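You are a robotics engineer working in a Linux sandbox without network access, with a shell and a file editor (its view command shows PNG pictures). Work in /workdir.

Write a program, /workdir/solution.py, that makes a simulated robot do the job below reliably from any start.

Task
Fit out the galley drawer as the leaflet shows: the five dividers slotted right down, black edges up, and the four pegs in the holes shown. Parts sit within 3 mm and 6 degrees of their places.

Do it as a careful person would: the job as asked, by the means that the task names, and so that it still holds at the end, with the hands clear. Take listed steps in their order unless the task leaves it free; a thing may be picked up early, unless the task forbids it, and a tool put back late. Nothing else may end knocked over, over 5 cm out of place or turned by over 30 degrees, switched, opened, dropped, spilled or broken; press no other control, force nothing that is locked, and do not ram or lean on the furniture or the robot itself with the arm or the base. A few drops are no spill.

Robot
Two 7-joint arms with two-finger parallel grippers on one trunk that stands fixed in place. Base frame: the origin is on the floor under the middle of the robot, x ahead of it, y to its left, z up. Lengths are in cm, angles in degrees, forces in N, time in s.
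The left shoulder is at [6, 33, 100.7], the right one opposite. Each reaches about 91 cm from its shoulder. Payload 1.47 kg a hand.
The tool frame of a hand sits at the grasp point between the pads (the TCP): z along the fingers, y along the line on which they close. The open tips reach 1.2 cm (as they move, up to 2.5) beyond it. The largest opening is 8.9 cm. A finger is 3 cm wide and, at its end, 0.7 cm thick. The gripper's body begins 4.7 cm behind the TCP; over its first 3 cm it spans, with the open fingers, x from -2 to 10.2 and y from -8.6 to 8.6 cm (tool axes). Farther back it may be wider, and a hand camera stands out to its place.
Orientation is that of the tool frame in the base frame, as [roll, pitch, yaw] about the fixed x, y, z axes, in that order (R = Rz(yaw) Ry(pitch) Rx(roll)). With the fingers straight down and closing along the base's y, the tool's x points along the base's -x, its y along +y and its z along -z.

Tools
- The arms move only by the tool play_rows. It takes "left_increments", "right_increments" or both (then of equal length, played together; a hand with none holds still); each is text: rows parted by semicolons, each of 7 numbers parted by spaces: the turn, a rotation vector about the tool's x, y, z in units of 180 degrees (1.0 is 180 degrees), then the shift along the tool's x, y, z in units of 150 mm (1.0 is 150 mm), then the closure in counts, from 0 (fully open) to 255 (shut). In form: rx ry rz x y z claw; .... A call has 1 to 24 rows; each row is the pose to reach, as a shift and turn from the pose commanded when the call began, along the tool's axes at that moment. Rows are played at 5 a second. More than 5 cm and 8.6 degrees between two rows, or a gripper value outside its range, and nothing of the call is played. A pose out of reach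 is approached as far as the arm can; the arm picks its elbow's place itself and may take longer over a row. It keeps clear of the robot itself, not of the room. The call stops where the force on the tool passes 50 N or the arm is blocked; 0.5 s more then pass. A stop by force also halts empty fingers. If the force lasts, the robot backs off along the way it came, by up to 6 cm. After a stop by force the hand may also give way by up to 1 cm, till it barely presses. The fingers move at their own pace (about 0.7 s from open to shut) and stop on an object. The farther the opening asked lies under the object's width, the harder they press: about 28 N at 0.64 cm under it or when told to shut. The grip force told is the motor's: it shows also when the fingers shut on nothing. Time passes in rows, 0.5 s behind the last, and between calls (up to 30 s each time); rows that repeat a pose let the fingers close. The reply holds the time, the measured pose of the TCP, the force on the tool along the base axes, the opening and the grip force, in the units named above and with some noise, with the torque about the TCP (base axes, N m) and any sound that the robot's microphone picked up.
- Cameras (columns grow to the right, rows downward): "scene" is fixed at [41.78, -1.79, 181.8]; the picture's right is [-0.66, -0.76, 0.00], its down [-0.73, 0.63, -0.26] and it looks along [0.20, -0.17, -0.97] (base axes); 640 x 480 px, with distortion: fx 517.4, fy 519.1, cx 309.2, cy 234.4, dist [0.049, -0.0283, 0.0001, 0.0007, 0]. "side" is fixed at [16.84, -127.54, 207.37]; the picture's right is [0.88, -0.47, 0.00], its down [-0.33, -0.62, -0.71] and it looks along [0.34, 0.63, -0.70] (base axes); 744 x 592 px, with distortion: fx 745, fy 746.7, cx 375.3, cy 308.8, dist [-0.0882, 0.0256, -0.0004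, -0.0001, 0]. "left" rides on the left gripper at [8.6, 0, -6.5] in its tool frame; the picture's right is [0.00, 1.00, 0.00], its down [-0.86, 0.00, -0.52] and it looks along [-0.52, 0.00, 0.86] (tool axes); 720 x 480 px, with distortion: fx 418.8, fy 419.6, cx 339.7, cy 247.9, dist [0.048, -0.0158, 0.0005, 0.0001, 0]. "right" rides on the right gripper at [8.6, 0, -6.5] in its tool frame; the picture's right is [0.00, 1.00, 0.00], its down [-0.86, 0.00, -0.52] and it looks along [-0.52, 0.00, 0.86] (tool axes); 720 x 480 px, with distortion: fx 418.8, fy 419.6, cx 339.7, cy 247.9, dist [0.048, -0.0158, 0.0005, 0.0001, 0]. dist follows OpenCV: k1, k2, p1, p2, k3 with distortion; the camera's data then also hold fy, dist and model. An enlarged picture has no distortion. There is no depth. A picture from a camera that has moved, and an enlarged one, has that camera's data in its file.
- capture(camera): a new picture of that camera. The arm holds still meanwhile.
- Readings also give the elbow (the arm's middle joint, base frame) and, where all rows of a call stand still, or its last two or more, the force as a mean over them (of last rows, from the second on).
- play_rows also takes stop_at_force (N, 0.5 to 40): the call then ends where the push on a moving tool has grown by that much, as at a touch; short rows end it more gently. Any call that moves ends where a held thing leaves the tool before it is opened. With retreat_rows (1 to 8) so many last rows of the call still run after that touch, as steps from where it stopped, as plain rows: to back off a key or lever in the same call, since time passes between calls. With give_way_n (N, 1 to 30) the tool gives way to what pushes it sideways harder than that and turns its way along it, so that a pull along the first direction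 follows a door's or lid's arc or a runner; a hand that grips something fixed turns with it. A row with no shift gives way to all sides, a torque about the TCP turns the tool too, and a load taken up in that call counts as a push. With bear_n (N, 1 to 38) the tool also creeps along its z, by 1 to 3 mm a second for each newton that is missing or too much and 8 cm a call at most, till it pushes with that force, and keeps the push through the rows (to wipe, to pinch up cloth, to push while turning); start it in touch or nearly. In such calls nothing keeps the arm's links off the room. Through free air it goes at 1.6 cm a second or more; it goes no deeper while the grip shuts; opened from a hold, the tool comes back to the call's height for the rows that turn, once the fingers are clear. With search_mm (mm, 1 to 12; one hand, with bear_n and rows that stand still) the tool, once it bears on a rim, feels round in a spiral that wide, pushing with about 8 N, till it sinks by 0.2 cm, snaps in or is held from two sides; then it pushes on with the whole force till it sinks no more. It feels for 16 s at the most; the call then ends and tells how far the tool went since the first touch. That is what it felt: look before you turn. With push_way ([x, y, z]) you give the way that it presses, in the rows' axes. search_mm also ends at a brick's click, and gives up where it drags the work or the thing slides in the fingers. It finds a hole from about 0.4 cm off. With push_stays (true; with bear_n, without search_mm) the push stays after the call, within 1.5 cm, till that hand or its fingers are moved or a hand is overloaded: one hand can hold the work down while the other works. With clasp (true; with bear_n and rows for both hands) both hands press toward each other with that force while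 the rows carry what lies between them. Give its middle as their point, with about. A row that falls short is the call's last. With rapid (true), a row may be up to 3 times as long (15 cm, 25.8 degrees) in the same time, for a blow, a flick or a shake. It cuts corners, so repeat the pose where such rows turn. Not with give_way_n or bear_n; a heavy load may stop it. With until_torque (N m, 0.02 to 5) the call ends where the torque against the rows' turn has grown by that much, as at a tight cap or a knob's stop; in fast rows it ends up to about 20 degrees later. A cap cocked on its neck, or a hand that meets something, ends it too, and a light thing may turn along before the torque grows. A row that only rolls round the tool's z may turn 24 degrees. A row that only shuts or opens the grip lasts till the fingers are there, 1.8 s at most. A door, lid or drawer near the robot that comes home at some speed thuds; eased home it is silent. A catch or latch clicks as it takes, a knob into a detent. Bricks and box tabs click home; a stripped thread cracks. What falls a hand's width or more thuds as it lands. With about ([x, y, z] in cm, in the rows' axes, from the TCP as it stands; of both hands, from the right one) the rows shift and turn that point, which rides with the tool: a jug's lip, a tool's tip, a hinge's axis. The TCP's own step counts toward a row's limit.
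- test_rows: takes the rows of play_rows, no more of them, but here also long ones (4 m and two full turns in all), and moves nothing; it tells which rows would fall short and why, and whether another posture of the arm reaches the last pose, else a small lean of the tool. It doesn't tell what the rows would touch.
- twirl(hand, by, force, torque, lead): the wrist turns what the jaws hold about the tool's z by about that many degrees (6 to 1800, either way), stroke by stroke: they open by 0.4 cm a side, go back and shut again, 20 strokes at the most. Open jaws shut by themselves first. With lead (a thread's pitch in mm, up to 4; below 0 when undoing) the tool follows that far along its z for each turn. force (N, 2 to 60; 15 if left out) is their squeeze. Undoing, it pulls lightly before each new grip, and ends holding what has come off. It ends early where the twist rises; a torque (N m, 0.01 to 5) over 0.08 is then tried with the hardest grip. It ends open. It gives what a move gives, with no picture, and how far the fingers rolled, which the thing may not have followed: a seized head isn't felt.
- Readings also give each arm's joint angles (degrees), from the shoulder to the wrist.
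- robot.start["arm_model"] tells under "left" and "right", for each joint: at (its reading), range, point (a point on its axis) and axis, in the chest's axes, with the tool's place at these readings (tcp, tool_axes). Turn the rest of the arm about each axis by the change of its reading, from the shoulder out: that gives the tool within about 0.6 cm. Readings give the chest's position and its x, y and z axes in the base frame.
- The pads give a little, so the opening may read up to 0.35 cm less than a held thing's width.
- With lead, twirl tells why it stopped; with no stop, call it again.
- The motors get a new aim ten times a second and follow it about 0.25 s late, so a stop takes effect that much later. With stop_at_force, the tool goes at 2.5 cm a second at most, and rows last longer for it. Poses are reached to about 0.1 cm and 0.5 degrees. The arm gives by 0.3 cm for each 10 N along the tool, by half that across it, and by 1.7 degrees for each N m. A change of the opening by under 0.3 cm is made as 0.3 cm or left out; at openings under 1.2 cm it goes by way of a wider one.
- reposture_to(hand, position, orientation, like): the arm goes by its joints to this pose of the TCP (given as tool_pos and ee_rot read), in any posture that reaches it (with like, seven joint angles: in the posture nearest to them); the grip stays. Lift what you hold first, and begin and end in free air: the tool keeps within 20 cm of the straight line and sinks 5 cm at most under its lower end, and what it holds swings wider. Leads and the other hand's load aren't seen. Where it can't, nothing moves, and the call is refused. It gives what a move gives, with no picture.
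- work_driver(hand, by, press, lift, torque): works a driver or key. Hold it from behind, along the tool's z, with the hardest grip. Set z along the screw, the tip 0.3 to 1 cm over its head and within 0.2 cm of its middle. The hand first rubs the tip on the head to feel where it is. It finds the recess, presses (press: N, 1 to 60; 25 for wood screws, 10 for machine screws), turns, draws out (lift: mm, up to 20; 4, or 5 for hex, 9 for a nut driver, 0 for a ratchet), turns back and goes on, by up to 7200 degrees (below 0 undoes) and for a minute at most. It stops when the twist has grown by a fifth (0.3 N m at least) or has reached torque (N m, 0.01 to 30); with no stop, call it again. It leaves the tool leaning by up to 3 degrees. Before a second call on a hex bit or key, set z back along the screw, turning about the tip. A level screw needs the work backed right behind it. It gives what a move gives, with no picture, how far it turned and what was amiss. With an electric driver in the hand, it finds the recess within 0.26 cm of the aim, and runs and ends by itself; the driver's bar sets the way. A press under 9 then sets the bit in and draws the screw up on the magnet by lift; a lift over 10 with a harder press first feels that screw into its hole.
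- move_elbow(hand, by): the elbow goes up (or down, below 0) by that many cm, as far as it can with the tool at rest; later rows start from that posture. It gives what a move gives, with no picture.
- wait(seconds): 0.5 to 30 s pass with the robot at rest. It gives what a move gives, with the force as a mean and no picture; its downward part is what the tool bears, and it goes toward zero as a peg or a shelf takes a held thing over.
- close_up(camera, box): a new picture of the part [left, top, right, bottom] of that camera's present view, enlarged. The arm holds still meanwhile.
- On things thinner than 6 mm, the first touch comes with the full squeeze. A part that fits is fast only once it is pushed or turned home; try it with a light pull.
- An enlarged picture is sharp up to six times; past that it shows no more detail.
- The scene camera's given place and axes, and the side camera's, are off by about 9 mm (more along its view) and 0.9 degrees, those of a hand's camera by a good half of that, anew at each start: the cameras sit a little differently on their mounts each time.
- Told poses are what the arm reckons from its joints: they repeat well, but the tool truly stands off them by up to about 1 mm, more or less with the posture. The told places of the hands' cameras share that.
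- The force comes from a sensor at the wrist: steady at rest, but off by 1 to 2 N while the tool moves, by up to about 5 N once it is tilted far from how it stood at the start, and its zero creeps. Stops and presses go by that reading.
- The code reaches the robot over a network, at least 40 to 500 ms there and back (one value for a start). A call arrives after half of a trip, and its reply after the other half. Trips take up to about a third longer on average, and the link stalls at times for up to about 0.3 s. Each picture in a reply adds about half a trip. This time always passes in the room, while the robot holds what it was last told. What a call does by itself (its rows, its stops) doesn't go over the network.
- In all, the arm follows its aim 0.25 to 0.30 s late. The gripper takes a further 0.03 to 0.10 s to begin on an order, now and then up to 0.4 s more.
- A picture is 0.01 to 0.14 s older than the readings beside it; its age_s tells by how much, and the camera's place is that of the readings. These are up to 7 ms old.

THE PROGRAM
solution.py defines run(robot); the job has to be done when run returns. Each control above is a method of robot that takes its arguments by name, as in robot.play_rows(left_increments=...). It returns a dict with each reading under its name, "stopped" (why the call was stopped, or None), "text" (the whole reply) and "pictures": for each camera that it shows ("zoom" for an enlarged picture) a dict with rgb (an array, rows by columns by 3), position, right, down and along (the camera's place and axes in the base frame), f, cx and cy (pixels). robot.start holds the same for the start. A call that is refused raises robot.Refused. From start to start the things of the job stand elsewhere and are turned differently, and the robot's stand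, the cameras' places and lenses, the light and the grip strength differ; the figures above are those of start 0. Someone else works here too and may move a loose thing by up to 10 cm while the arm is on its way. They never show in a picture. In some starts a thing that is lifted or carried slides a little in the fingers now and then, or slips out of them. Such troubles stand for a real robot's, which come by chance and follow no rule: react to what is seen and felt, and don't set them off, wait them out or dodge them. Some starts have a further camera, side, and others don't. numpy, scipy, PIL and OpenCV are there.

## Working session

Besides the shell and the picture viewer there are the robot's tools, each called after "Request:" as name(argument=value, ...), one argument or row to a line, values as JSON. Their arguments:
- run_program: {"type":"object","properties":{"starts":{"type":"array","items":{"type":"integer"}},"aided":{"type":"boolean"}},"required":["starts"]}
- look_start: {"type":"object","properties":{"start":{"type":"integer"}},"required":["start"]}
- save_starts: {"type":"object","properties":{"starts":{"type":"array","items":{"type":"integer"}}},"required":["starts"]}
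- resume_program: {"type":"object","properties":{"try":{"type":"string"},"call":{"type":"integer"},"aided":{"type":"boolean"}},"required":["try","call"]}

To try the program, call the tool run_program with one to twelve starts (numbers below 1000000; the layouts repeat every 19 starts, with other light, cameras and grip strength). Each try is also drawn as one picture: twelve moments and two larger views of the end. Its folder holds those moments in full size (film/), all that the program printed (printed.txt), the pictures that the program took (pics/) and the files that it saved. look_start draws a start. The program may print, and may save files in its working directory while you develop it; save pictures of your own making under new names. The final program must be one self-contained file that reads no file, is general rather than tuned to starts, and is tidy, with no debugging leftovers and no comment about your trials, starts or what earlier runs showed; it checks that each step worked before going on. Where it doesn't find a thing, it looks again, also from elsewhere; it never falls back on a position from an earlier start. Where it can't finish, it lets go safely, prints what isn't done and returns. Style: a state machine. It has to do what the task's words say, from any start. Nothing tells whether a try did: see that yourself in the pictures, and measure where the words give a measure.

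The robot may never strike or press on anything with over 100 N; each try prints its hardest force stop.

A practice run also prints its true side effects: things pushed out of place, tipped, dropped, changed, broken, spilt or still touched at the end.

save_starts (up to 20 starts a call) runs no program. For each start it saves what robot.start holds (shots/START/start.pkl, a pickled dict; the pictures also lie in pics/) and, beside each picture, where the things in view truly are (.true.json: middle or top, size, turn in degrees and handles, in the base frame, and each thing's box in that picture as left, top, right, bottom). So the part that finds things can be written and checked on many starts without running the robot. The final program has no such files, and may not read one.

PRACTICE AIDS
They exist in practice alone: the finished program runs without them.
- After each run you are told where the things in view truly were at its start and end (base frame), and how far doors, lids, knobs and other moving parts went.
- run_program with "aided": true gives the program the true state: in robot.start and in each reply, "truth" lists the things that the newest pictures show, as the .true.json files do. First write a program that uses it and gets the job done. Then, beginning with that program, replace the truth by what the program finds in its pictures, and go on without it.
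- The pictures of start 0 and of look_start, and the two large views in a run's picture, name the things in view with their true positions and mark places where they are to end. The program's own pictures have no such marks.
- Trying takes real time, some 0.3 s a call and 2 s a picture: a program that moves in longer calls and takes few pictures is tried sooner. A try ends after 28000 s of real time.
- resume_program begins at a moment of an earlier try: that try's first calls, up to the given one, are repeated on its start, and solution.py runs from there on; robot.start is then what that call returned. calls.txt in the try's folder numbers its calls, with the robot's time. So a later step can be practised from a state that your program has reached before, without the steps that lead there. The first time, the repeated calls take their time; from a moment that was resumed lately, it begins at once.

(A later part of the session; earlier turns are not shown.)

```bash
cd /workdir; G='STATE (pick|hand_over|set_down|move|drag|insert)|missing|!!|SLIP|STOP' ./st 33 106; ./lg 33 106 'STATE drag' 0 12 2 | grep -v repose
```

```text
 879.3 missing#7 12s v18-22 com[70.5 -11.1 78.] t0 181/236/5 cro[67.2 -14.9 78.] t0 136/168/3 com[71.1 -12.2 76.8] t1 163/229/5 cro[66.2 -2.9 77.9] t2 161/227/4 cro[66.7 -8.9 77.9] t1 137/194/3 
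 879.3 STATE drag right [0.87 -11.97] cost 5.3 tool [0. -1.2 2.44] [-0. 0. -1.] W0.0+0.0 GRAZE [71.1 -12.2 76.8] t1
 904.6 !! drag: the comb is not where it was
 992.0 missing#15 104s v26-40 
1052.0 missing#21 147s v26-46 
1133.6 missing#27 208s v26-54 
1217.3 missing#33 169s v26-62 com[70.4 -25.6 76.1] t90 1198/1957/29
1217.3 STATE pick right comb at (6.38, -3.6) cost 13.0 tool [9.36 -1.14 -0.44] [0.26 0.9 0.35] W5.0+0.7 GRAZE [70.4 -25.6 76.1] t90
1262.9 STOP play_rows stopped in row 15 (right hand): the force on the tool changed by as much as was asked; the commanded pose now lies on the row's line, as far along as the tool got
1265.5 !! pick: the right hand did not get hold of the comb
1362.8 missing#40 56s v66-80 com[70.4 -25.6 76.1] t90 501/833/10
1362.8 STATE pick right comb at (6.38, -3.6) cost 13.1 tool [9.36 -1.14 -0.44] [0.26 0.9 0.35] W5.0+0.7 GRAZE [70.4 -25.6 76.1] t90
1409.7 STOP play_rows stopped in row 15 (right hand): the force on the tool changed by as much as was asked; the commanded pose now lies on the row's line, as far along as the tool got
1412.2 !! pick: the right hand did not get hold of the comb
1526.9 missing#47 109s v84-98 
1585.2 missing#53 112s v84-104 com[70.4 -25.8 76.1] t90 905/1282/18
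1585.2 STATE pick right comb at (6.38, -3.6) cost 14.2 tool [9.36 1.14 0.44] [0.26 -0.9 -0.35] W5.0+1.4 GRAZE [70.4 -25.8 76.1] t90
1634.2 STOP play_rows stopped in row 16 (right hand): the force on the tool changed by as much as was asked; the commanded pose now lies on the row's line, as far along as the tool got
1636.9 !! pick: the right hand did not get hold of the comb
1732.3 missing#60 55s v108-122 com[70.4 -25.7 76.2] t89 701/1028/14
1732.3 STATE pick right comb at (6.38, -3.6) cost 9.3 tool [0. 1.28 2.49] [0. -0.71 -0.71] W2.2+1.4 GRAZE [70.4 -25.7 76.2] t89
1777.9 STOP play_rows stopped in row 14 (right hand): the force on the tool changed by as much as was asked; the commanded pose now lies on the row's line, as far along as the tool got
1780.5 !! pick: the right hand did not get hold of the comb
1871.3 missing#67 52s v126-140 com[70.4 -25.8 76.2] t89 712/1032/14
1871.3 STATE pick right comb at (6.38, -3.6) cost 9.3 tool [0. 1.28 2.49] [0. -0.71 -0.71] W2.2+1.4 GRAZE [70.4 -25.8 76.2] t89
1918.0 STOP play_rows stopped in row 14 (right hand): the force on the tool changed by as much as was asked; the commanded pose now lies on the row's line, as far along as the tool got
1920.6 !! pick: the right hand did not get hold of the comb
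1924.7 !! Not done: comb at (6.38, -3.6)
1924.7 !! Not done: peg at (-13.5, 4)
1924.7 !! Not done: peg at (-6.5, 4)
1924.7 !! Not done: peg at (-13.5, -4)
1924.7 !! Not done: peg at (-6.5, -4)
 879.3 STATE drag right [0.87 -11.97] cost 5.3 tool [0. -1.2 2.44] [-0. 0. -1.] W0.0+0.0 GRAZE [71.1 -12.2 76.8] t1
 898.6 grip right 0 -> 0.0 [0.5 -0.3 -0.1]
 904.6 fit#8 [23, 24, 25] comb 11/36/0 d=[0.23 0.36 -0.01 -0.04 0.11 -0.12]
 904.6 fit#9 [23, 24, 25] comb 14/34/1 d=[0.1 0.09 -0.16 0.31 -3.24 -0.29]
 904.6 !! drag: the comb divider is not where it was
 904.6 STATE recover
 909.4 slide right True to [72.57 -12.08 92.98] err [0.03 -0.01 -0.11] rot 0.00 F [0. 0.1 -0.2] w 0.0 slack 0.5
 909.4 STATE find_parts
```

```bash
cd /workdir; grep -B4 -A2 STOP runs/033_start106/log.txt | grep -v "repose\|STOP" | sed 's/  */ /g; s/\[ /[/g; s/ \]/]/g' | cut -c1-170; ./lg 30 106 'STATE pick' 0 14 1 | grep -v repose; ls -la runs/033_start106 | head -12
```

```text
1255.9 fit#34 [63, 64, 65] comb 96/160/2 d=[0.12 -0.13 -0.03 -0.44 -0.19 -0.07]
1259.0 slide right True to [77.92 -28.56 83.5] err [0.02 -0.03 -0.04] rot 0.26 F [-0.2 0.1 -0.4] w 5.69 slack 6.5
1262.9 slide right False to [79.76 -26.16 77.19] err [-0.6 -0.66 2.13] rot 0.35 F [0. 0.3 1.1] w 5.64 slack 5.5
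1265.5 slide right True to [77.92 -28.56 83.5] err [-0.02 -0.15 -0.09] rot 0.28 F [0.1 -0.1 -0.2] w 5.69 slack 6.5
--
1402.0 fit#41 [81, 82, 83] comb 96/150/3 d=[0.15 -0.13 -0.02 -0.71 -0.18 -0.07]
1405.8 slide right True to [77.94 -28.53 83.52] err [0.01 0.06 0.02] rot 0.26 F [0.1 -0.1 -0.3] w 5.69 slack 6.5
1409.7 slide right False to [79.77 -26.15 77.19] err [-0.48 -0.75 2.1] rot 0.58 F [-0.3 0.5 0.6] w 5.69 slack 5.5
1412.2 slide right True to [77.94 -28.53 83.52] err [-0.16 -0.06 -0.09] rot 0.13 F [0. 0.1 -0.5] w 5.69 slack 6.7
--
1626.8 fit#54 [105, 106, 107] comb 147/169/3 d=[-0.01 0.17 0.16 -3.33 -0.19 0.24]
1630.1 slide right True to [77.94 -28.55 83.6] err [0.05 0.01 0.01] rot 0.37 F [-0.6 -0.4 -0.2] w 6.36 slack 6.4
1634.2 slide right False to [79.77 -26.25 77.24] err [-0.54 -0.63 1.98] rot 0.63 F [-0.9 0.7 1.] w 6.36 slack 5.5
1636.9 slide right True to [77.94 -28.55 83.6] err [-0.02 -0.1 -0.15] rot 0.57 F [-0.4 0.4 -0.6] w 6.36 slack 6.5
--
1770.8 fit#61 [123, 124, 125] comb 206/258/3 d=[0.01 0.19 -0.03 -0.2 -0.63 -0.33]
1774.1 slide right True to [70.35 -33.18 82.34] err [-0.02 -0.01 0.01] rot 0.43 F [0. -0.2 -0.7] w 3.64 slack 5.8
1777.9 slide right False to [70.4 -28.24 77.38] err [0.04 -1.79 1.86] rot 0.38 F [-0.6 0.1 0.1] w 3.64 slack 6.5
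1780.5 slide right True to [70.35 -33.18 82.34] err [-0.12 -0.05 -0.01] rot 0.43 F [-0.2 0. -0.3] w 3.64 slack 5.8
--
1910.3 fit#68 [141, 142, 143] comb 205/258/3 d=[0. 0.17 0.03 -0.08 -0.31 0.22]
1914.3 slide right True to [70.35 -33.17 82.35] err [0.04 0.04 0.01] rot 0.18 F [-0.2 -0.1 -0.3] w 3.67 slack 5.8
1918.0 slide right False to [70.4 -28.23 77.38] err [0.06 -1.81 1.87] rot 0.28 F [-0.2 0.6 0.1] w 3.67 slack 6.3
1920.6 slide right True to [70.35 -33.17 82.35] err [-0.05 -0.08 -0.06] rot 0.18 F [-0.4 0.2 -0.4] w 3.67 slack 5.8
1151.8 STATE pick right comb divider at (6.38, -3.6) in the drawer cost 11.5 tool [9.36 2.13 -0.] [0.26 -0.97 0.] W5.0+1.4 GRAZE [70.4 -25.8 76.2] t90
1182.5 grip right 6.4 -> 6.36 [0.2 0. -0.1]
1188.3 fit#21 [61, 62, 63] comb 81/128/1 d=[-0.01 0.13 -0.01 -2.27 0.55 -0.31]
1191.6 slide right True to [78.13 -25.82 85.07] err [-0.05 0.03 0.] rot 0.38 F [-0.2 -0.4 -0.5] w 6.36 slack 5.7
1196.2 slide right True to [79.92 -25.89 78.3] err [0.01 -0.01 0.03] rot 0.40 F [-0.2 -0.1 -0.4] w 6.36 slack 4.2
1197.8 grip right 4.2 -> 4.99 [-0.2 -0.5 1.2]
1199.0 grip right 0 -> 4.99 [0.4 -0.3 2.]
1202.9 slide right True to [79.93 -25.9 85.58] err [0.06 -0.01 -0.1] rot 0.40 F [0. 0.1 -0.7] w 4.99 slack 3.7
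1202.9 STATE carry
1202.9 STATE hand_over
1205.9 grip left 2.0 -> 1.96 [-0.7 0.4 -0.1]
total 28304
drwxr-xr-x   4 agent agent     4096 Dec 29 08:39 .
drwxr-xr-x 165 agent agent     4096 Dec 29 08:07 ..
-rw-r--r--   1 agent agent    19281 Jan  1  1970 calls.txt
drwxr-xr-x   2 agent agent     4096 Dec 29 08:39 film
-rw-r--r--   1 agent agent  1342426 Jan  1  1970 film.png
-rw-r--r--   1 agent agent 27406085 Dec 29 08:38 fits.pkl
-rw-r--r--   1 agent agent    43365 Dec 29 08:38 log.txt
drwxr-xr-x   2 agent agent    12288 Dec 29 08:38 pics
-rw-r--r--   1 agent agent      314 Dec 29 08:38 printed.txt
-rw-r--r--   1 agent agent   138190 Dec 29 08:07 solution.py
```

```bash
cd /workdir && ls && ls mod tmp runs | head -120 && wc -l mod/*.py && cat build.sh
```

```text
build.sh
dev.py
ed.py
lg
mod
mod_bak1
mod_bak2
mod_bak3
mod_bak4
mod_bak5
mod_bak6
mod_bak7
pics
runs
shots
solution.py
src
st
start0
tmp
util.py
mod:
10_geometry.py
20_arm.py
30_things.py
40_vision.py
50_planner.py
60_job.py
90_debug.py

runs:
002_start4
003_start1
003_start10
003_start15
003_start18
003_start2
003_start5
003_start7
003_start9
004_start9
005_start9
006_start9
007_start16
008_start1
008_start16
009_start1
009_start16
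010_start0
010_start10
010_start11
010_start12
010_start2
010_start3
010_start4
010_start5
010_start6
010_start7
010_start8
010_start9
011_start0
011_start3
011_start5
011_start9
012_start5
013_start1
013_start10
013_start11
013_start13
013_start14
013_start2
013_start4
013_start6
013_start7
013_start8
014_start0
014_start10
014_start4
014_start7
015_start0
016_start0
017_start1
017_start2
017_start3
017_start5
017_start7
017_start9
018_start20
018_start21
018_start22
018_start23
018_start24
018_start25
018_start26
018_start27
018_start28
018_start30
018_start31
018_start32
019_start24
019_start31
019_start33
019_start34
019_start35
019_start36
019_start37
019_start38
020_start39
020_start40
020_start41
020_start42
020_start43
020_start44
020_start45
020_start46
020_start47
020_start48
020_start49
020_start50
021_start40
021_start51
021_start52
021_start53
021_start54
021_start55
021_start56
021_start57
022_start58
022_start59
022_start60
022_start61
022_start62
022_start63
022_start64
022_start65
022_start66
022_start67
022_start68
022_start69
023_start70
023_start71
   196 mod/10_geometry.py
   253 mod/20_arm.py
   371 mod/30_things.py
   520 mod/40_vision.py
   709 mod/50_planner.py
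   640 mod/60_job.py
    85 mod/90_debug.py
  2774 total
#!/bin/bash
cd /workdir
if [ "$1" = final ]; then cat mod/[0-8]*.py > solution.py; else cat mod/[0-8]*.py mod/90_debug.py $1 > solution.py; fi
python -c "import ast;ast.parse(open('solution.py').read())" && wc -l solution.py
```

```bash
cd /workdir && cat mod/50_planner.py
```

```text
# ------------------------------------------------------------------------------------- planning

LIFT = 7.2          # height from which parts go in, and to which they are lifted
PICK_PLAY = 1.4     # how much wider than a part the fingers are when they come for it
TIGHT_PLAY = 0.7    # the same, where there is little room
SEAT_PLAY = 1.0     # and when they let go of it in the drawer
HANDOVER_COST = 5.0


class Grasp(namedtuple("Grasp", "tool back width cost graze becomes", defaults=(0, None))):
    """The tool's pose in a part's frame, the pose from which it comes in, and the width gripped.

    The fingertips may meet what the part lies on `graze` short of that pose. A part that is taken
    askew turns as the fingers shut, and the grasp `becomes` another.
    """

    @property
    def held(self):
        return self.becomes or self

    def turned(self, turn):
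        return self._replace(tool=turn @ self.tool, back=turn @ self.back,
                             becomes=self.becomes and self.becomes.turned(turn))


class Press(Grasp):
    """The shut fingertips on top of a part, to drag it."""


class Push(Grasp):
    """The shut fingertips behind a part, to push it."""


# A hand's grasp of a part at some place: the part's pose there, the posture and the fingers' play.
Access = namedtuple("Access", "cost hand grasp frame joints play")
# A part is taken by an access and brought to its goal: a seat, a pose to which it is slid, or none.
Plan = namedtuple("Plan", "cost part goal access")


def cheapest(plans):
    return min(filter(None, plans), key=lambda plan: plan.cost, default=None)


def make_grasps(kind, ways):
    """Grasps from (tool, width, cost, ...), as far as the hand fits on the thing."""
    found = []
    for tool, width, *rest in ways:
        if hand_shape(width + PICK_PLAY).gaps(kind.shape, tool[None])[0] > 0.3:
            backs = tool @ pose(position=[(0, 0, -7), (4.5, 0, -6), (-4.5, 0, -6)])
            clear = hand_shape(0.0).gaps(kind.shape, backs, enough=2.2)
            found.append(Grasp(tool, backs[clear.argmax()], width, *rest))
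    return found


def pads_at(axes, contact, inset, width):
    """The tool pose at which the middles of the fingertips pass a point by `inset`."""
    return pose(axes, contact - (tip_depth(width) - inset) * axes[:, 2])


def corners_at(axes, spot, down, width):
    """The tool pose at which the fingertips' corners that lead towards `down` are beside a spot."""
    lead = 1.5 * np.sign(np.round(dot(axes[:, 0], down), 6)) * axes[:, 0]
    return pads_at(axes, spot - lead, 0, width)


@cache
def grasps(kind):
    """The usual ways to hold a kind of thing."""
    ways = []
    if kind is Peg:
        for tilt, roll, z in product((0, 20, 35, 50, 65, 80, 100, 120, 140, 160), (0, 180),
                                     (-1.6, -0.6, 0.6, 1.5, 2.4)):
            ways.append((pads_at(tool_axes(0, tilt, roll), z * Z, 1.1, 2), 2, 0.1 * abs(z - 1.5)))
    elif kind is Drawer:
        walls = [(0, (x, -12.15, 5.2), 2.7) for x in range(-13, 14, 2) if abs(x) > 4]
        walls += [(90, (x, y, 5.2), 1.2) for x in (-16.6, 16.6) for y in range(-8, 9, 2)]
        tilts = (-35, -18, 0, 18, 35)
        for (heading, contact, width), tilt, roll in product(walls, tilts, (0, 180)):
            ways.append((pads_at(tool_axes(heading, tilt, roll), contact, 1.2, width), width,
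                         (tilt / 50) ** 2))
    else:
        for tilt, roll, x in product((-70, -58, -45, -32, -18, 0, 18, 32, 45, 58, 70), (0, 180),
                                     np.arange(-8.4, 8.5, 1.2)):
            sine, cosine = abs(np.sin(np.radians(tilt))), np.cos(np.radians(tilt))
            depth = min(2.3, 2.9 - 1.5 * sine)
            inset = min(depth / 2 / cosine, 1.8)
            contact = (x, 0, 2.5 - depth + inset * cosine)
            tool = pads_at(tool_axes(0, tilt, roll), contact, inset, 0.6)
            ways.append((tool, 0.6, (x / 5) ** 2 + (tilt / 70) ** 2))
    return make_grasps(kind, ways)


def edge_grasps(kind):
    """Across both long edges of a divider that lies about flat."""
    for x, tilt, roll, side, skew in product((-9.6, -6, 0, 6, 8.5), range(-45, 46, 15), (0, 180),
                                             (90, -90), range(-21, 22, 7)):
        if abs(x) < kind.HALF_LENGTH - 1:
            down = spin(X, side + skew) @ -Z
            spot = x * X + (2.5 * abs(down[2]) - 0.3 * abs(down[1]) + 0.75) * down
            yield (corners_at(spin(X, side + skew) @ tool_axes(0, tilt, roll), spot, down, 5), 5,
                   (x / 7) ** 2 + (tilt / 30) ** 2 + abs(skew) / 15, 0.8)


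def skew_grasps(kind):
    """Over the black edge of a divider that leans."""
    for x, tilt, roll, skew in product((-7, -3.5, 0, 3.5, 7), range(-45, 46, 15), (0, 180),
                                       (-45, -30, -15, 15, 30, 45)):
        sine, cosine = abs(np.sin(np.radians(skew))), np.cos(np.radians(skew))
        depth = 1.4 + abs(tilt) / 90 + 0.3 * sine
        width = 0.6 * cosine + (depth + 0.3 * sine) * sine / cosine
        turn, top, axes = spin(X, skew), np.array([x, 0, 2.5]), tool_axes(0, tilt, roll)
        spot = top + turn @ (0, -np.sign(skew) * (width / 2 - 0.3 * cosine), -depth)
        cost = 2 + (x / 5) ** 2 + (tilt / 50) ** 2 + abs(skew) / 20
        for square in make_grasps(kind, [(corners_at(axes, top - depth * Z, -Z, 0.6), 0.6, cost)]):
            yield corners_at(turn @ axes, spot, turn @ -Z, width), width, cost, 0.4, square


def shallow_peg_grasps():
    """With the very fingertips: by the body, by the pin, or from end to end."""
    for roll, aside in product((0, 180), (-1.1, 0, 1.1)):
        for tilt, z in product(range(0, 166, 15), (-1.7, -0.4, 1.3, 2.4, 3.1)):
            axes = tool_axes(0, tilt, roll)
            if z < 3 or tilt < 70:
                cost = 1.5 + max(z - 2, 0)
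                yield pads_at(axes, z * Z + aside * axes[:, 0], 0.55, 2), 2, cost, 0.35
        for tilt, z in ((180, -2.65), (160, -2.95)):
            axes = tool_axes(0, tilt, roll)
            yield pads_at(axes, z * Z + aside * axes[:, 0], 0, 1), 1, 3, 0.2
        yield pads_at(tool_axes(0, 90, roll + 90), aside * Y, 0.6, 7), 7, 3, 0.3


@cache
def rescue_grasps(kind):
    """More ways to hold a part, for one that lies flat, aslant or upside down."""
    if kind is Peg:
        return make_grasps(Peg, shallow_peg_grasps())
    leaning = make_grasps(kind, skew_grasps(kind))
    return (make_grasps(kind, edge_grasps(kind)) + leaning + relay_grasps(kind)
            + [grasp.turned(pose(spin(X, 180))) for grasp in grasps(kind) + leaning])


@cache
def relay_grasps(kind):
    """Grasps by the ends, which leave most of a part free for the other hand."""
    if kind is Peg:
        return [grasp for grasp in grasps(Peg) if grasp.tool[2, 3] < -1.5]
    end = (kind.HALF_LENGTH - 1.5) * X
    return make_grasps(kind, [
        (pads_at(tool_axes(0, -side * tilt, roll), side * end, 1.2, 0.6), 0.6, 2)
        for side, tilt, roll in product((-1, 1), (70, 90, 110, 135), (0, 180))])


def presses(part, level, by):
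    """Ways to drag a part by its ridge; in a level frame at the ridge's middle, x along it."""
    first, last = apply(inverse(level), part.ridge())
    rolled = level[:3, 1] @ by * (type(part) is Peg)
    for share, heading, tilt, aside in product((0.15, 0.5, 0.85), range(0, 360, 90), (0, 20, 35),
                                               (-1.2, 0, 1.2)):
        axes, spot = tool_axes(heading, tilt), first + share * (last - first)
        tool = corners_at(axes, spot + aside * axes[:, 0], -Z, 0)
        # The fingers must not run off a peg that rolls under them.
        stays_on = abs(rolled) < 0.01 or heading % 180 and abs(tool[1, 3] + rolled) < 1.45
        if stays_on and not (tilt and aside):
            yield Press(tool, shifted(tool, LIFT * Z), 0, abs(share - 0.5) + tilt / 30, 0.7)


def pushes(part, level, by):
    """Ways to push a part from behind; in the same frame."""
    shape, way = part.boxes().at(inverse(level)), unit(by) @ level[:3, :3]
    for spot, heading, tilt in product(part.rear(by), range(0, 360, 90), (0, 20, 35)):
        tool = corners_at(tool_axes(heading, tilt), apply(inverse(level), spot) - 0.15 * Z, -Z, 0)
        tools = shifted(tool, -np.outer(np.arange(0.5, 4, 0.1), way))
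        for tool in tools[hand_shape(0.0).gaps(shape, tools) > 0.4][:1]:
            yield Push(tool, shifted(tool, LIFT * Z), 0, tilt / 30, 0.3)


@cache
def seat_tools(seat):
    """Tool poses in the drawer's frame, by turn and grasp, and which of them have room there."""
    options = grasps(seat.kind)
    tools = (seat.frame @ seat.kind.alike)[:, None] @ np.array([grasp.tool for grasp in options])
    around = sum((other.kind.shape.at(other.frame) for other in divider_seats()
                  if other.kind is not seat.kind and seat.kind is not Cross), Drawer.shape)
    gaps = hand_shape(seat.kind.THICKNESS, SEAT_PLAY).gaps(around, tools.reshape(-1, 4, 4), 1.0)
    return tools, gaps.reshape(tools.shape[:2]) > 0.35


def reach_cost(arm, tools):
    """Low where the hand points away from its shoulder, camera up, with reach to spare."""
    outward = unit((tools[..., :3, 3] - arm.shoulder) * (1, 1, 0))
    camera, fingers = tools[..., :3, 0], tools[..., :3, 2]
    ahead = unit((camera + fingers) * (1, 1, 0))
    slack = arm.slack(tools)
    cost = (0.7 * (1 - dot(ahead, outward)) + 3 * np.maximum(-camera[..., 2], 0)
            + 4 * np.maximum(fingers[..., 2] + 0.3, 0) + 3 / np.maximum(slack + 0.5, 1))
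    return np.where(slack > 0.6, cost, np.inf)


def overhang(points, loaded):
    """How far points are beyond a hand's working space: towards the robot, and to the side."""
    near, side = (62, 46) if loaded else (28, 80)
    return np.stack([near - points[..., 0], abs(points[..., 1]) - side], -1)


class World:
    """All that is known to stand on the table."""

    def __init__(self):
        self.table = 74.0
        self.drawer = self.leaflet = self.outline = None
        self.boards, self.parts = [], []

    def things(self, *without):
        return [thing for thing in [self.drawer, self.leaflet, *self.boards, *self.parts]
                if thing and thing not in without]

    def obstacles(self, *without):
        shape = STAND + table_top(self.table) + joined(self.things(*without))
        if not self.leaflet:
            shape += Boxes.spanning((52, 140, -100, 100, 0, self.table + 9),
                                    (78, 140, -60, 60, 0, self.table + 28))
        return shape

    def put_drawer(self, frame):
        """Notes the drawer's pose, and with it that of the parts in it."""
        self.drawer.pose = frame
        for part in self.parts:
            if part.seat:
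                part.pose = self.drawer.pose @ part.seat.frame

    def riders(self):
        """The parts in or on the drawer."""
        into = inverse(self.drawer.pose)
        return [part for part in self.parts
                if (abs(apply(into, part.position)[:2]) < Drawer.OUTER).all()]

    def slide_drawer(self, frame):
        """Notes a move of the drawer, with all that rides in it."""
        for part in self.riders():
            part.pose = frame @ inverse(self.drawer.pose) @ part.pose
        self.drawer.pose = frame

    def note_outline(self):
        """Notes the area between the things as they stand at first: there the table surely is."""
        if self.outline is None:
            corners = joined(self.things()).corners()[..., :2].reshape(-1, 2)
            self.outline = ConvexHull(corners).equations

    def inland(self, points):
        """How far points are inside that area."""
        return -(points[..., :2] @ self.outline[:, :2].T + self.outline[:, 2]).max(-1)

    def racked(self, part):
        return part.upright and abs(part.position[2] - self.table - 2.9) < 0.25

    def astray(self, part):
        """Whether a part is neither in its board nor on the table, clear of the drawer."""
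        if isinstance(part, Divider):
            return not self.racked(part)
        return part.position[2] > self.table + 4.8 or part.boxes().gap(self.drawer.boxes()) < 0.5

    def covered(self, part):
        """Whether another loose part lies on this one."""
        others = joined(other for other in self.parts if other is not part and not other.seat)
        points = part.boxes().edge_points(40) + 0.3 * Z
        return others.hide(part.position + 1000 * Z, points, 0.1).any()

    def note_boards(self):
        """Works out from the dividers that stand in them where the boards are."""
        for kind in (Cross, Comb):
            group = [part for part in self.parts if type(part) is kind and self.racked(part)]
            old = [board for board in self.boards if board.kind is kind]
            if len(group) < (1 if old else kind.COUNT):
                continue
            axes = spin(Z, angle_about(Z, X, group[0].pose[:3, 0]))
            foot = np.r_[group[0].position[:2], self.table]
            boards = [Board(pose(axes, foot - y * axes[:, 1]), kind) for y in Board.slots(kind)]
            boards = [board for board in boards if all(map(board.holds, group))]
            if boards:
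                last = (old or boards)[0].position
                new = min(boards, key=lambda board: length(board.position - last))
                self.boards = [board for board in self.boards if board.kind is not kind] + [new]


class Planner:
    """Chooses grasps, postures and ways that keep clear of everything."""

    def __init__(self, world, hands):
        self.world, self.hands = world, hands
        self.tried, self.dragged = [], []   # grasps and shifts tried since a part was last lifted

    def other(self, hand):
        return self.hands[OTHER[hand.name]]

    @staticmethod
    def posture(hand, tool, obstacles, near=None):
        for joints in hand.arm.postures(tool, near)[:90:6]:
            if hand.arm.shape(joints).gap(obstacles, 0.5) > 0:
                return joints
        return None

    @staticmethod
    def can_slide(hand, joints, tool, obstacles):
        """Whether the arm is clear at a tool pose if it goes there straight from a posture."""
        ends = hand.arm.postures(tool)
        nearest = ends[np.argsort(length(ends - joints, axis=1))[:1]]
        return any(hand.arm.shape(end).gap(obstacles) > 0 for end in nearest)

    def rest(self, hand):
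        """A posture beside the table, out of the cameras' way."""
        tool = pose(tool_axes(0, 10), (35, 43 * SIDE[hand.name], self.world.table + 27))
        return hand.arm.postures(tool)[0]

    def accesses(self, hand, part, frame, play, options=None, margin=0.2):
        """The grasps by which a hand can take a part from `frame` or put it there, best first."""
        options = options or grasps(type(part))
        obstacles = self.world.obstacles(part)
        frames = frame @ part.alike
        tools, backs = (frames[:, None] @ np.array([grasp[k] for grasp in options]) for k in (0, 1))
        tools = tools @ pose(position=[-grasp.graze * Z for grasp in options])
< truncated lines 321-454 >
...e.corners().reshape(-1, 3))[..., 2].min(1)
        spots = grid(range(58, 84, 3), range(-54, 55, 3), [world.table])
        grounds = [(spots[world.inland(spots) > 3], None)] + [
            (apply(board.pose, [(0, sum(board.kind.BOARD[2:]) / 2, board.HEIGHT)]), board)
            for board in world.boards]
        frames, costs = [], []
        for spots, ground in grounds:
            here = pose(turns, spots[:, None] + heights[:, None] * Z).reshape(-1, 4, 4)
            gaps = part.shape.gaps(joined(world.things(part, ground)), here, 6.0)
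            frames.append(here[gaps > 1.5])
            costs.append(reach_cost(hand.arm, frames[-1] @ grasp.tool) - gaps[gaps > 1.5] / 2)
        frames, costs = np.concatenate(frames), np.concatenate(costs)
        if seat:
            onward = [reach_cost(taker.arm, frames @ turn @ theirs.tool) + cost
                      for taker, serving in self.seat_grasps(part, seat).items()
                      for (cost, theirs), turn in product(serving[:40:4], part.alike[::6])]
            costs += np.min(onward, 0) if onward else np.inf
        best = frames[np.argsort(costs)[:min(60, np.isfinite(costs).sum())]]
        accesses = (access for frame in shifted(best, fall * Z)
                    for access in self.accesses(hand, part, frame, PICK_PLAY, [grasp], 0.1))
        for access in islice(accesses, 4):
            if not seat or self.pickup(part, shifted(access.frame, -fall * Z), seat):
                return access
        return None

    def lifts(self, hand):
        """The shifts that lift a part just taken: up, and also inland if it stands far out."""
        world, spot = self.world, hand.part.position
        ways = sorted(10 * ring(12), key=lambda by: -world.inland(spot + by))
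        for by in ways[:4] if world.inland(spot) < 6 else ():
            tools = shifted(hand.tool, np.linspace(1.5 * Z, LIFT * Z + by, 12))
            if (hand.shape().gaps(world.obstacles(hand.part), tools[1:]).min() > 1
                    and hand.arm.slack(tools).min() > 2
                    and self.can_slide(hand, hand.joints, tools[-1], world.obstacles(hand.part))):
                return [1.5 * Z, LIFT * Z + by]
        return [LIFT * Z]

    def roomier(self, part, level):
        """The shifts that are free and give a part more room, with their gains, the best first."""
        others = joined(self.world.things(part))
        spots = pose(position=np.linspace(*part.ridge(), 7))
        choices = []
        for way, distance in product(ring(8) @ level[:3, :3].T, (0.7, 1.4, 3, 6, 9, 12)):
            by = way * distance
            gaps = part.shape.gaps(others, shifted(part.pose, np.linspace(0, by, 9) + 0.3 * Z), 0.0)
            if (gaps.min() > gaps[0] - 0.15 and self.world.inland(part.position + by) > 2
                    and sum(angle_between(by, old) < 25 for old in self.dragged) < 2):
                room = [POINT.gaps(others, shifted(spots, shift + 3 * Z), 4.0).mean()
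                        for shift in (0 * Z, by)]
                if room[1] > room[0] + 0.1:
                    choices.append((room[1] - room[0] - 0.02 * distance, by))
        return sorted(choices, key=lambda choice: -choice[0])

    def drag(self, part):
        """A plan to slide a part that cannot be taken to where there is more room, or None.

        A push is surer than a drag by friction, and goes first.
        """
        first, last = part.ridge()
        level = pose(spin(Z, angle_about(Z, X, last - first)), (first + last) / 2)
        choices, plans = self.roomier(part, level), []
        for ways, doubt in ((pushes, 0), (presses, 3)):
            slides = ((gain, by, cheapest(self.slides(part, level, by, [*ways(part, level, by)])))
                      for gain, by in choices)
            for gain, by, plan in islice((slide for slide in slides if slide[2]), 5):
                if self.picks(part, shifted(part.pose, by)):
                    return plan
                plans.append(plan._replace(cost=doubt - gain))
        return cheapest(plans)

    def slides(self, part, level, by, options):
        """Plans in which one of the options serves all the way as a part is shifted."""
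        start, tips, plans = part.pose, Thing(level, FLAT_PLAY), []
        # A peg that rolls goes half as far as the fingers.
        goal = shifted(level, by + level[:3, 1] * (level[:3, 1] @ by) * (type(part) is Peg))
        for hand in self.hands.values() if options else ():
            stages = []
            for share in (0, 0.5, 1):
                part.pose = shifted(start, share * by)
                stages.append(self.accesses(hand, tips, level + share * (goal - level), 0, options))
            part.pose = start
            plans += [Plan(first.cost + last.cost, part, goal, first)
                      for first, last in product(stages[0], stages[2]) if first.grasp is last.grasp
                      and any(middle.grasp is first.grasp for middle in stages[1])]
        return plans

    def handy_drawer_poses(self, home, jobs):
        """Poses near `home` that bring the (part, seat) jobs into better reach, the best first."""
        drawer = self.world.drawer
        moves = grid((0, -2, -3.5, -5, -6.5, -8), range(-4, 5, 2), range(-14, 15, 7))
        frames = pose(spin(Z, moves[:, 2]) @ home[:3, :3], home[:3, 3] + moves * (1, 1, 0))
        frames = np.concatenate([drawer.pose[None], frames])
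        costs = np.r_[0, 4 + 0.3 * length(moves[:, :2], axis=1) + 0.12 * abs(moves[:, 2])]
        for part, seat in jobs:
            options = grasps(seat.kind)
            tools, free = seat_tools(seat)
            sources = (part.pose @ part.alike)[:, None] @ [grasp.tool for grasp in options]
            picks, places = [], []
            for hand in self.hands.values():
                picks.append(reach_cost(hand.arm, sources).min(0)
                             + [grasp.cost for grasp in options])
                place = np.full((len(frames),) + free.shape, np.inf)
                poses = frames[:, None] @ tools[free]
                place[:, free] = np.maximum(reach_cost(hand.arm, poses),
                                            reach_cost(hand.arm, shifted(poses, LIFT * Z)))
                places.append(place.min(1))
            direct = (np.array(picks)[:, None] + places).min((0, 2))
            passed = HANDOVER_COST + min(np.min(picks), 10) + np.min(places, (0, 2))
            costs += np.minimum(np.minimum(direct, passed), 40)
        return [frames[k] for k in np.argsort(costs) if costs[k] < costs[0]]

    def drawer_move(self, goal):
        """The hand and grasp with which the drawer can be slid to `goal` untouched, or None."""
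        drawer, world = self.world.drawer, self.world
        start, motion = drawer.pose, untwist(inverse(drawer.pose) @ goal)
        way = np.array([start @ twist(motion * share) for share in np.linspace(0, 1, 6)])
        for thing in world.things(drawer, *world.riders()):
            gaps = drawer.shape.gaps(thing.boxes(), way, 5.0)
            if gaps.min() < min(gaps[0] - 0.2, 4.5 if isinstance(thing, Part) else 0.4):
                return None
        plans = []
        for hand in self.hands.values():
            starts = self.accesses(hand, drawer, start, PICK_PLAY, margin=0.3)
            world.slide_drawer(goal)
            ends = self.accesses(hand, drawer, goal, PICK_PLAY, margin=0.3)
            world.slide_drawer(start)
            for first, last in product(starts, ends):
                if first.grasp is last.grasp:
                    # Sliding friction has a line of action; a grip on it need bear no torque.
                    torque = (np.cross(first.grasp.tool[:3, 3], motion[:3])[2]
                              - 14 ** 2 * np.radians(motion[5]))
                    cost = first.cost + last.cost + 0.5 * abs(torque) / (length(motion[:3]) + 1)
                    plans.append(Plan(cost, drawer, goal, first))
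        return cheapest(plans)

    def drawer_moves(self):
        """Plans to slide the drawer a little way off, on the table, the shortest first."""
        start = self.world.drawer.pose
        goals = [pose(spin(Z, turn) @ start[:3, :3], start[:3, 3] + (x, y, 0))
                 for turn, x, y in product((0, 20, -20), (0, -3, -6), (0, 4, -4)) if x or y]
        goals = [goal for goal in goals if self.world.inland(goal[:3, 3]) > 5.5]
        goals.sort(key=lambda goal: length(untwist(inverse(start) @ goal) * (1, 1, 1, 0, 0, 0.25)))
        return list(islice(filter(None, map(self.drawer_move, goals)), 12))

    def meetings(self, giver, part, mine, theirs):
        """Pairs of postures in which the giver offers a part and the other hand stands ready."""
        taker, obstacles = self.other(giver), self.world.obstacles(part)
        axes = tool_axes(*grid(range(-180, 180, 20), range(0, 101, 20), range(-180, 180, 30)).T)
        spots = grid((62, 68), (-8, 0, 8), (17, 23)) + self.world.table * Z
        frames = pose((axes @ mine.tool[:3, :3].T)[:, None], spots).reshape(-1, 4, 4)
        spread = SIDE[giver.name] * (frames @ (mine.tool - theirs.tool) @ (0, 0, -25, 1))[:, 1]
        costs = (reach_cost(giver.arm, frames @ mine.tool) + 0.05 * frames[:, 2, 3]
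                 + reach_cost(taker.arm, frames @ theirs.tool) + 0.1 * np.maximum(25 - spread, 0))
        frames = frames[np.argsort(costs)[:min(600, np.isfinite(costs).sum())]]
        shape = part.shape
        for grasp, k in product((mine, theirs), (0, 1)):
            shape += hand_shape(grasp.width, PICK_PLAY).at(grasp[k])
        for frame in frames[shape.gaps(obstacles, frames) > 2.5][:80:2]:
            offer = self.posture(giver, frame @ mine.tool,
                                 obstacles + hand_shape(theirs.width).at(frame @ theirs.back))
            if offer is not None:
                ready = self.posture(taker, frame @ theirs.back, obstacles + giver.arm.shape(offer)
                                     + hand_shape(mine.width).at(frame @ mine.back))
                goal = frame @ theirs.tool
                if ready is not None and self.can_slide(taker, ready, goal, obstacles):
                    yield offer, ready

    def viewpoints(self, hand, points, heading, tilt, distance):
        """Postures from which a hand's camera sees the points about as wished, best first."""
        ways = grid(range(-180, 180, 15), range(-20, 61, 10), (0.8, 1, 1.2, 1.45))
        axes = tool_axes(ways[:, 0], ways[:, 1] + 31) @ CAMERA_MOUNT[:3, :3]
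        eyes = np.mean(points, 0) - distance * ways[:, 2:] * axes[:, :, 2]
        tools = pose(axes, eyes) @ inverse(CAMERA_MOUNT)
        costs = (reach_cost(hand.arm, tools) * 0.5 + ((ways[:, 1] - tilt) / 25) ** 2
                 + (((ways[:, 0] - heading + 180) % 360 - 180) / 50) ** 2 + 4 * abs(ways[:, 2] - 1))
        order = np.argsort(costs)[:min(300, np.isfinite(costs).sum())]
        other = self.other(hand)
        obstacles = self.world.obstacles() + other.boxes()
        order = order[hand_shape(hand.opening).gaps(obstacles, tools[order], 4.0) > 3.5]
        screens = joined(self.world.things(other.part)) + other.boxes()
        hidden = [screens.hide(eyes[k], points).mean() for k in order]
        for k in order[np.argsort(costs[order] + 8 * np.array(hidden))]:
            joints = self.posture(hand, tools[k], obstacles, hand.joints)
            if joints is not None:
                yield joints

    @staticmethod
    def passable(hand, start, end, obstacles):
        """Whether the straight move of the joints is clear and keeps a load over the table."""
        steps = np.linspace(start, end, int(abs(end - start).max() / 2.5) + 3)
        tools = hand.arm.tool(steps)
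        path = tools[:, :3, 3]
        beyond = overhang(path, hand.part)
        if (beyond > np.maximum(beyond[[0, -1]].max(0) + 1, 0)).any():
            return False
        gaps = hand.shape().gaps(obstacles, tools)
        gone, to_go = (length(path - path[k], axis=1) for k in (0, -1))
        needed = np.minimum(2.0, np.minimum(gaps[0] + 0.1 * gone, gaps[-1] + 0.1 * to_go) - 0.15)
        if (gaps < needed).any():
            return False
        least = min(hand.arm.shape(start).gap(obstacles), 0) - 0.5
        for joints, tool in zip(steps[3:-3:4], tools[3:-3:4]):
            load = hand.part.shape.at(tool @ hand.hold) if hand.part else Boxes()
            if hand.arm.shape(joints).gap(obstacles + load, 0.5) < least:
                return False
        return True

    def route(self, hand, goal):
        """Postures that lead to the goal without touching anything, or None."""
        obstacles = self.world.obstacles(hand.part) + self.other(hand).boxes()
        known, random = {}, np.random.default_rng(0)

        def clear(a, b):
            key = (*a, *b)
            if key not in known:
                known[key] = self.passable(hand, a, b, obstacles)
            return known[key]

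        def free(joints):
            return (joints is not None and hand.arm.shape(joints).gap(obstacles) > 0
                    and hand.shape().at(hand.arm.tool(joints)).gap(obstacles) > 1.5
                    and overhang(hand.arm.tool(joints)[:3, 3], hand.part).max() < 3)

        def exits(end):
            """Ways out of an end of the route: none, or by a posture higher up or farther back."""
            tool = hand.arm.tool(end)
            inward = unit((hand.arm.shoulder - tool[:3, 3]) * (1, 1, 0))
            shifts = [5 * Z + inward, 11 * Z + 5 * inward, 18 * Z + 10 * inward, -8 * tool[:3, 2]]
            postures = [self.posture(hand, shifted(tool, by), obstacles, end) for by in shifts]
            return [[]] + [[joints] for joints in postures if free(joints) and clear(end, joints)]

        def middles():
            """No posture half way, then high ones over the table, then any."""
            yield []
            half = (hand.joints + goal) / 2
            tool = hand.arm.tool(half)
            spot = (62, tool[1, 3] / 2 + 12 * SIDE[hand.name], self.world.table + 32)
            upright = tool_axes(angle_about(Z, X, tool[:3, 0] + tool[:3, 2]), 10)
            for axes in (tool[:3, :3], upright):
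                yield [self.posture(hand, pose(axes, spot), obstacles, half)]
            yield [self.rest(hand)]
            for _ in range(60):
                yield [np.clip(half + random.normal(size=7) * 25, *(hand.arm.range + (10, -10)).T)]

        if clear(hand.joints, goal):
            return [goal]
        pairs = sorted(product(enumerate(exits(hand.joints)), enumerate(exits(goal))),
                       key=lambda pair: pair[0][0] + pair[1][0])
        for middle in (middle for middle in middles() if all(map(free, middle))):
            for (_, first), (_, last) in pairs:
                way = (first or [hand.joints]) + middle + (last or [goal])
                if all(map(clear, way, way[1:])):
                    return first + middle + last + [goal]
        return None
```

```bash
cd /workdir && sed -n 312,460p mod/50_planner.py
```

```text
        return hand.arm.postures(tool)[0]

    def accesses(self, hand, part, frame, play, options=None, margin=0.2):
        """The grasps by which a hand can take a part from `frame` or put it there, best first."""
        options = options or grasps(type(part))
        obstacles = self.world.obstacles(part)
        frames = frame @ part.alike
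        tools, backs = (frames[:, None] @ np.array([grasp[k] for grasp in options]) for k in (0, 1))
        tools = tools @ pose(position=[-grasp.graze * Z for grasp in options])
        way = [tools, (2 * tools + backs) / 3, backs, shifted(tools, LIFT / 3 * Z),
               shifted(tools, LIFT * Z)]
        costs = np.max([reach_cost(hand.arm, poses) for poses in way], 0)
        gaps = np.full(costs.shape, 1.5)
        widths = np.array([grasp.width for grasp in options])
        for poses, width in product(way, set(widths)):
            open_ = np.isfinite(costs) & (gaps > margin) & (widths == width)
            gaps[open_] = np.minimum(gaps[open_],
                                     hand_shape(width, play).gaps(obstacles, poses[open_], 1.5))
        costs = np.where(gaps > margin, costs + 0.5 / np.maximum(gaps, 0.1), np.inf)
        found = []
        for n, grasp in enumerate(options):
            for k in np.argsort(costs[:, n])[:min(3, np.isfinite(costs[:, n]).sum())]:
                joints = self.posture(hand, tools[k, n], obstacles)
                if joints is not None:
                    cost = costs[k, n] + grasp.cost
                    found.append(Access(cost, hand, grasp, frames[k], joints, play))
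                    break
        return sorted(found, key=lambda access: access.cost)

    def picks(self, part, frame, options=None):
        """All accesses to a part at `frame`, best first; tight ones only if there is no other."""
        options = [grasp for grasp in options or grasps(type(part)) + rescue_grasps(type(part))
                   if sum(grasp is other for other in self.tried) < 2]
        for play in (PICK_PLAY, TIGHT_PLAY):
            found = [access for hand in self.hands.values()
                     for access in self.accesses(hand, part, frame, play, options, play / 7)]
            if found:
                break
        return sorted(found, key=lambda access: access.cost)

    def seatings(self, hand, part, seat, options=None, margin=0.25):
        """The accesses by which a hand can seat a part; none if a loose part is in the way."""
        frame = self.world.drawer.pose @ seat.frame
        loose = joined(other for other in self.world.parts if other is not part and not other.seat)
        if part.shape.gaps(loose, shifted(frame, np.outer((0, 0.5, 1), LIFT * Z))).min() < 0.2:
            return []
        return self.accesses(hand, part, frame, SEAT_PLAY, options, margin)

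    def seat_grasps(self, part, seat):
        """For each hand the (cost, grasp) pairs that serve a seat."""
        return {hand: [(place.cost, place.grasp) for place in self.seatings(hand, part, seat)[:40]]
                for hand in self.hands.values()}

    @staticmethod
    def partners(part, mine, theirs, margin=0.4):
        """Those of the (cost, grasp) pairs `theirs` that leave room for my grasp, best first."""
        if not theirs:
            return []
        turns = part.alike[::max(1, len(part.alike) // 12)]
        options = [(cost, grasp.turned(turn)) for (cost, grasp), turn in product(theirs, turns)]
        wrists = np.array([grasp.tool for _, grasp in options]) - mine.tool
        gaps = np.minimum(length(wrists @ (0, 0, -25, 1), axis=1) / 4 - 6.4, 1.5)
        widths = np.array([grasp.width for _, grasp in options])
        for (a, b), width in product(((0, 0), (0, 1), (1, 0)), set(widths)):
            open_ = np.flatnonzero((gaps > margin) & (widths == width))
            poses = np.array([options[n][1][b] for n in open_]).reshape(-1, 4, 4)
            gaps[open_] = np.minimum(gaps[open_], hand_shape(width, PICK_PLAY).gaps(
                hand_shape(mine.width, PICK_PLAY).at(mine[a]), poses, 1.5))
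        return sorted(((cost + 0.7 / gap, grasp) for (cost, grasp), gap in zip(options, gaps)
                       if gap > margin), key=lambda option: option[0])

    def takers(self, giver, part, mine, serving, relay, margin=0.4):
        """The other hand's (cost, grasp) pairs for taking a part over, best first.

        They serve the seat; with `relay`, they let the giver take the part back in a way that does.
        """
        if not relay:
            return self.partners(part, mine, serving[self.other(giver)], margin)[:10]
        relays = [(0, grasp) for grasp in relay_grasps(type(part))]
        return [(cost + HANDOVER_COST + more, grasp)
                for cost, grasp in self.partners(part, mine, relays, margin)[:8]
                for more, _ in self.partners(part, grasp, serving[giver])[:1]]

    def handovers(self, giver, part, mine, seat):
        """Ways to pass a part on, each as the other hand's grasp and the postures of both."""
        serving = self.seat_grasps(part, seat)
        for relay in (False, True):
            for _, theirs in self.takers(giver, part, mine, serving, relay, 0.2):
                for postures in islice(self.meetings(giver, part, mine, theirs), 2):
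                    yield theirs, *postures

    def direct_pickup(self, part, picks, seat):
        """The best plan in which one of the picks serves the seat as it is, or None."""
        plans = []
        for hand in {pick.hand.name: pick.hand for pick in picks}.values():
            mine = [pick for pick in picks if pick.hand is hand]
            places = self.seatings(hand, part, seat, [pick.grasp.held for pick in mine])
            plans += [Plan(pick.cost + place.cost - pick.grasp.cost, part, seat, pick)
                      for pick, place in product(mine, places) if place.grasp is pick.grasp.held]
        return cheapest(plans)

    def pickup(self, part, frame, seat):
        """The easiest plan to bring a part from `frame` to a seat, perhaps handed over; or None."""
        picks = self.picks(part, frame, grasps(type(part))) if frame[2, 2] > 0.98 else []
        picks = picks or self.picks(part, frame)
        best = self.direct_pickup(part, picks, seat)
        serving = picks and self.seat_grasps(part, seat)
        for relay, pick in chain(product([False], picks[:80]), product([True], picks[:15])):
            if best and best.cost < pick.cost + HANDOVER_COST * (1 + relay) + 1:
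                continue
            for cost, theirs in self.takers(pick.hand, part, pick.grasp.held, serving, relay)[:2]:
                plan = Plan(pick.cost + HANDOVER_COST + cost, part, seat, pick)
                if cheapest([best, plan]) is plan and any(
                        self.meetings(pick.hand, part, pick.grasp.held, theirs)):
                    best = plan
        return best

    def pickup_by_stage(self, peg, seat, spare_seats):
        """A plan that leaves a peg in a spare hole from which the other hand can take it on."""
        plans, picks = [], self.picks(peg, peg.pose)
        for stage in spare_seats:
            frame = self.world.drawer.pose @ stage.frame
            first = self.direct_pickup(peg, picks, stage)
            second = first and self.direct_pickup(peg, self.picks(peg, frame, grasps(Peg)), seat)
            if second:
                plans.append(first._replace(cost=first.cost + second.cost))
        return cheapest(plans)

    def pickup_by_rest(self, part, seat=None):
        """A plan to lay a part down, if need be where it can be taken anew for a seat; or None."""
        for pick in self.picks(part, part.pose)[:12:3]:
            if self.resting_place(pick.hand, part, pick.grasp.held, seat, 0 if seat else 1.2):
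                return Plan(pick.cost, part, seat, pick)
        return None

    def resting_place(self, hand, part, grasp, seat, fall):
        """An access by which a held part can be left `fall` over a board or the table, or None.

        With a seat, it is one from which the part can be brought there.
        """
        world = self.world
        turns = (spin(Z, np.arange(0, 360, 30))[:, None] @ part.RESTS).reshape(-1, 3, 3)
        heights = -apply(pose(turns), part.shape.corners().reshape(-1, 3))[..., 2].min(1)
        spots = grid(range(58, 84, 3), range(-54, 55, 3), [world.table])
        grounds = [(spots[world.inland(spots) > 3], None)] + [
            (apply(board.pose, [(0, sum(board.kind.BOARD[2:]) / 2, board.HEIGHT)]), board)
            for board in world.boards]
        frames, costs = [], []
        for spots, ground in grounds:
```

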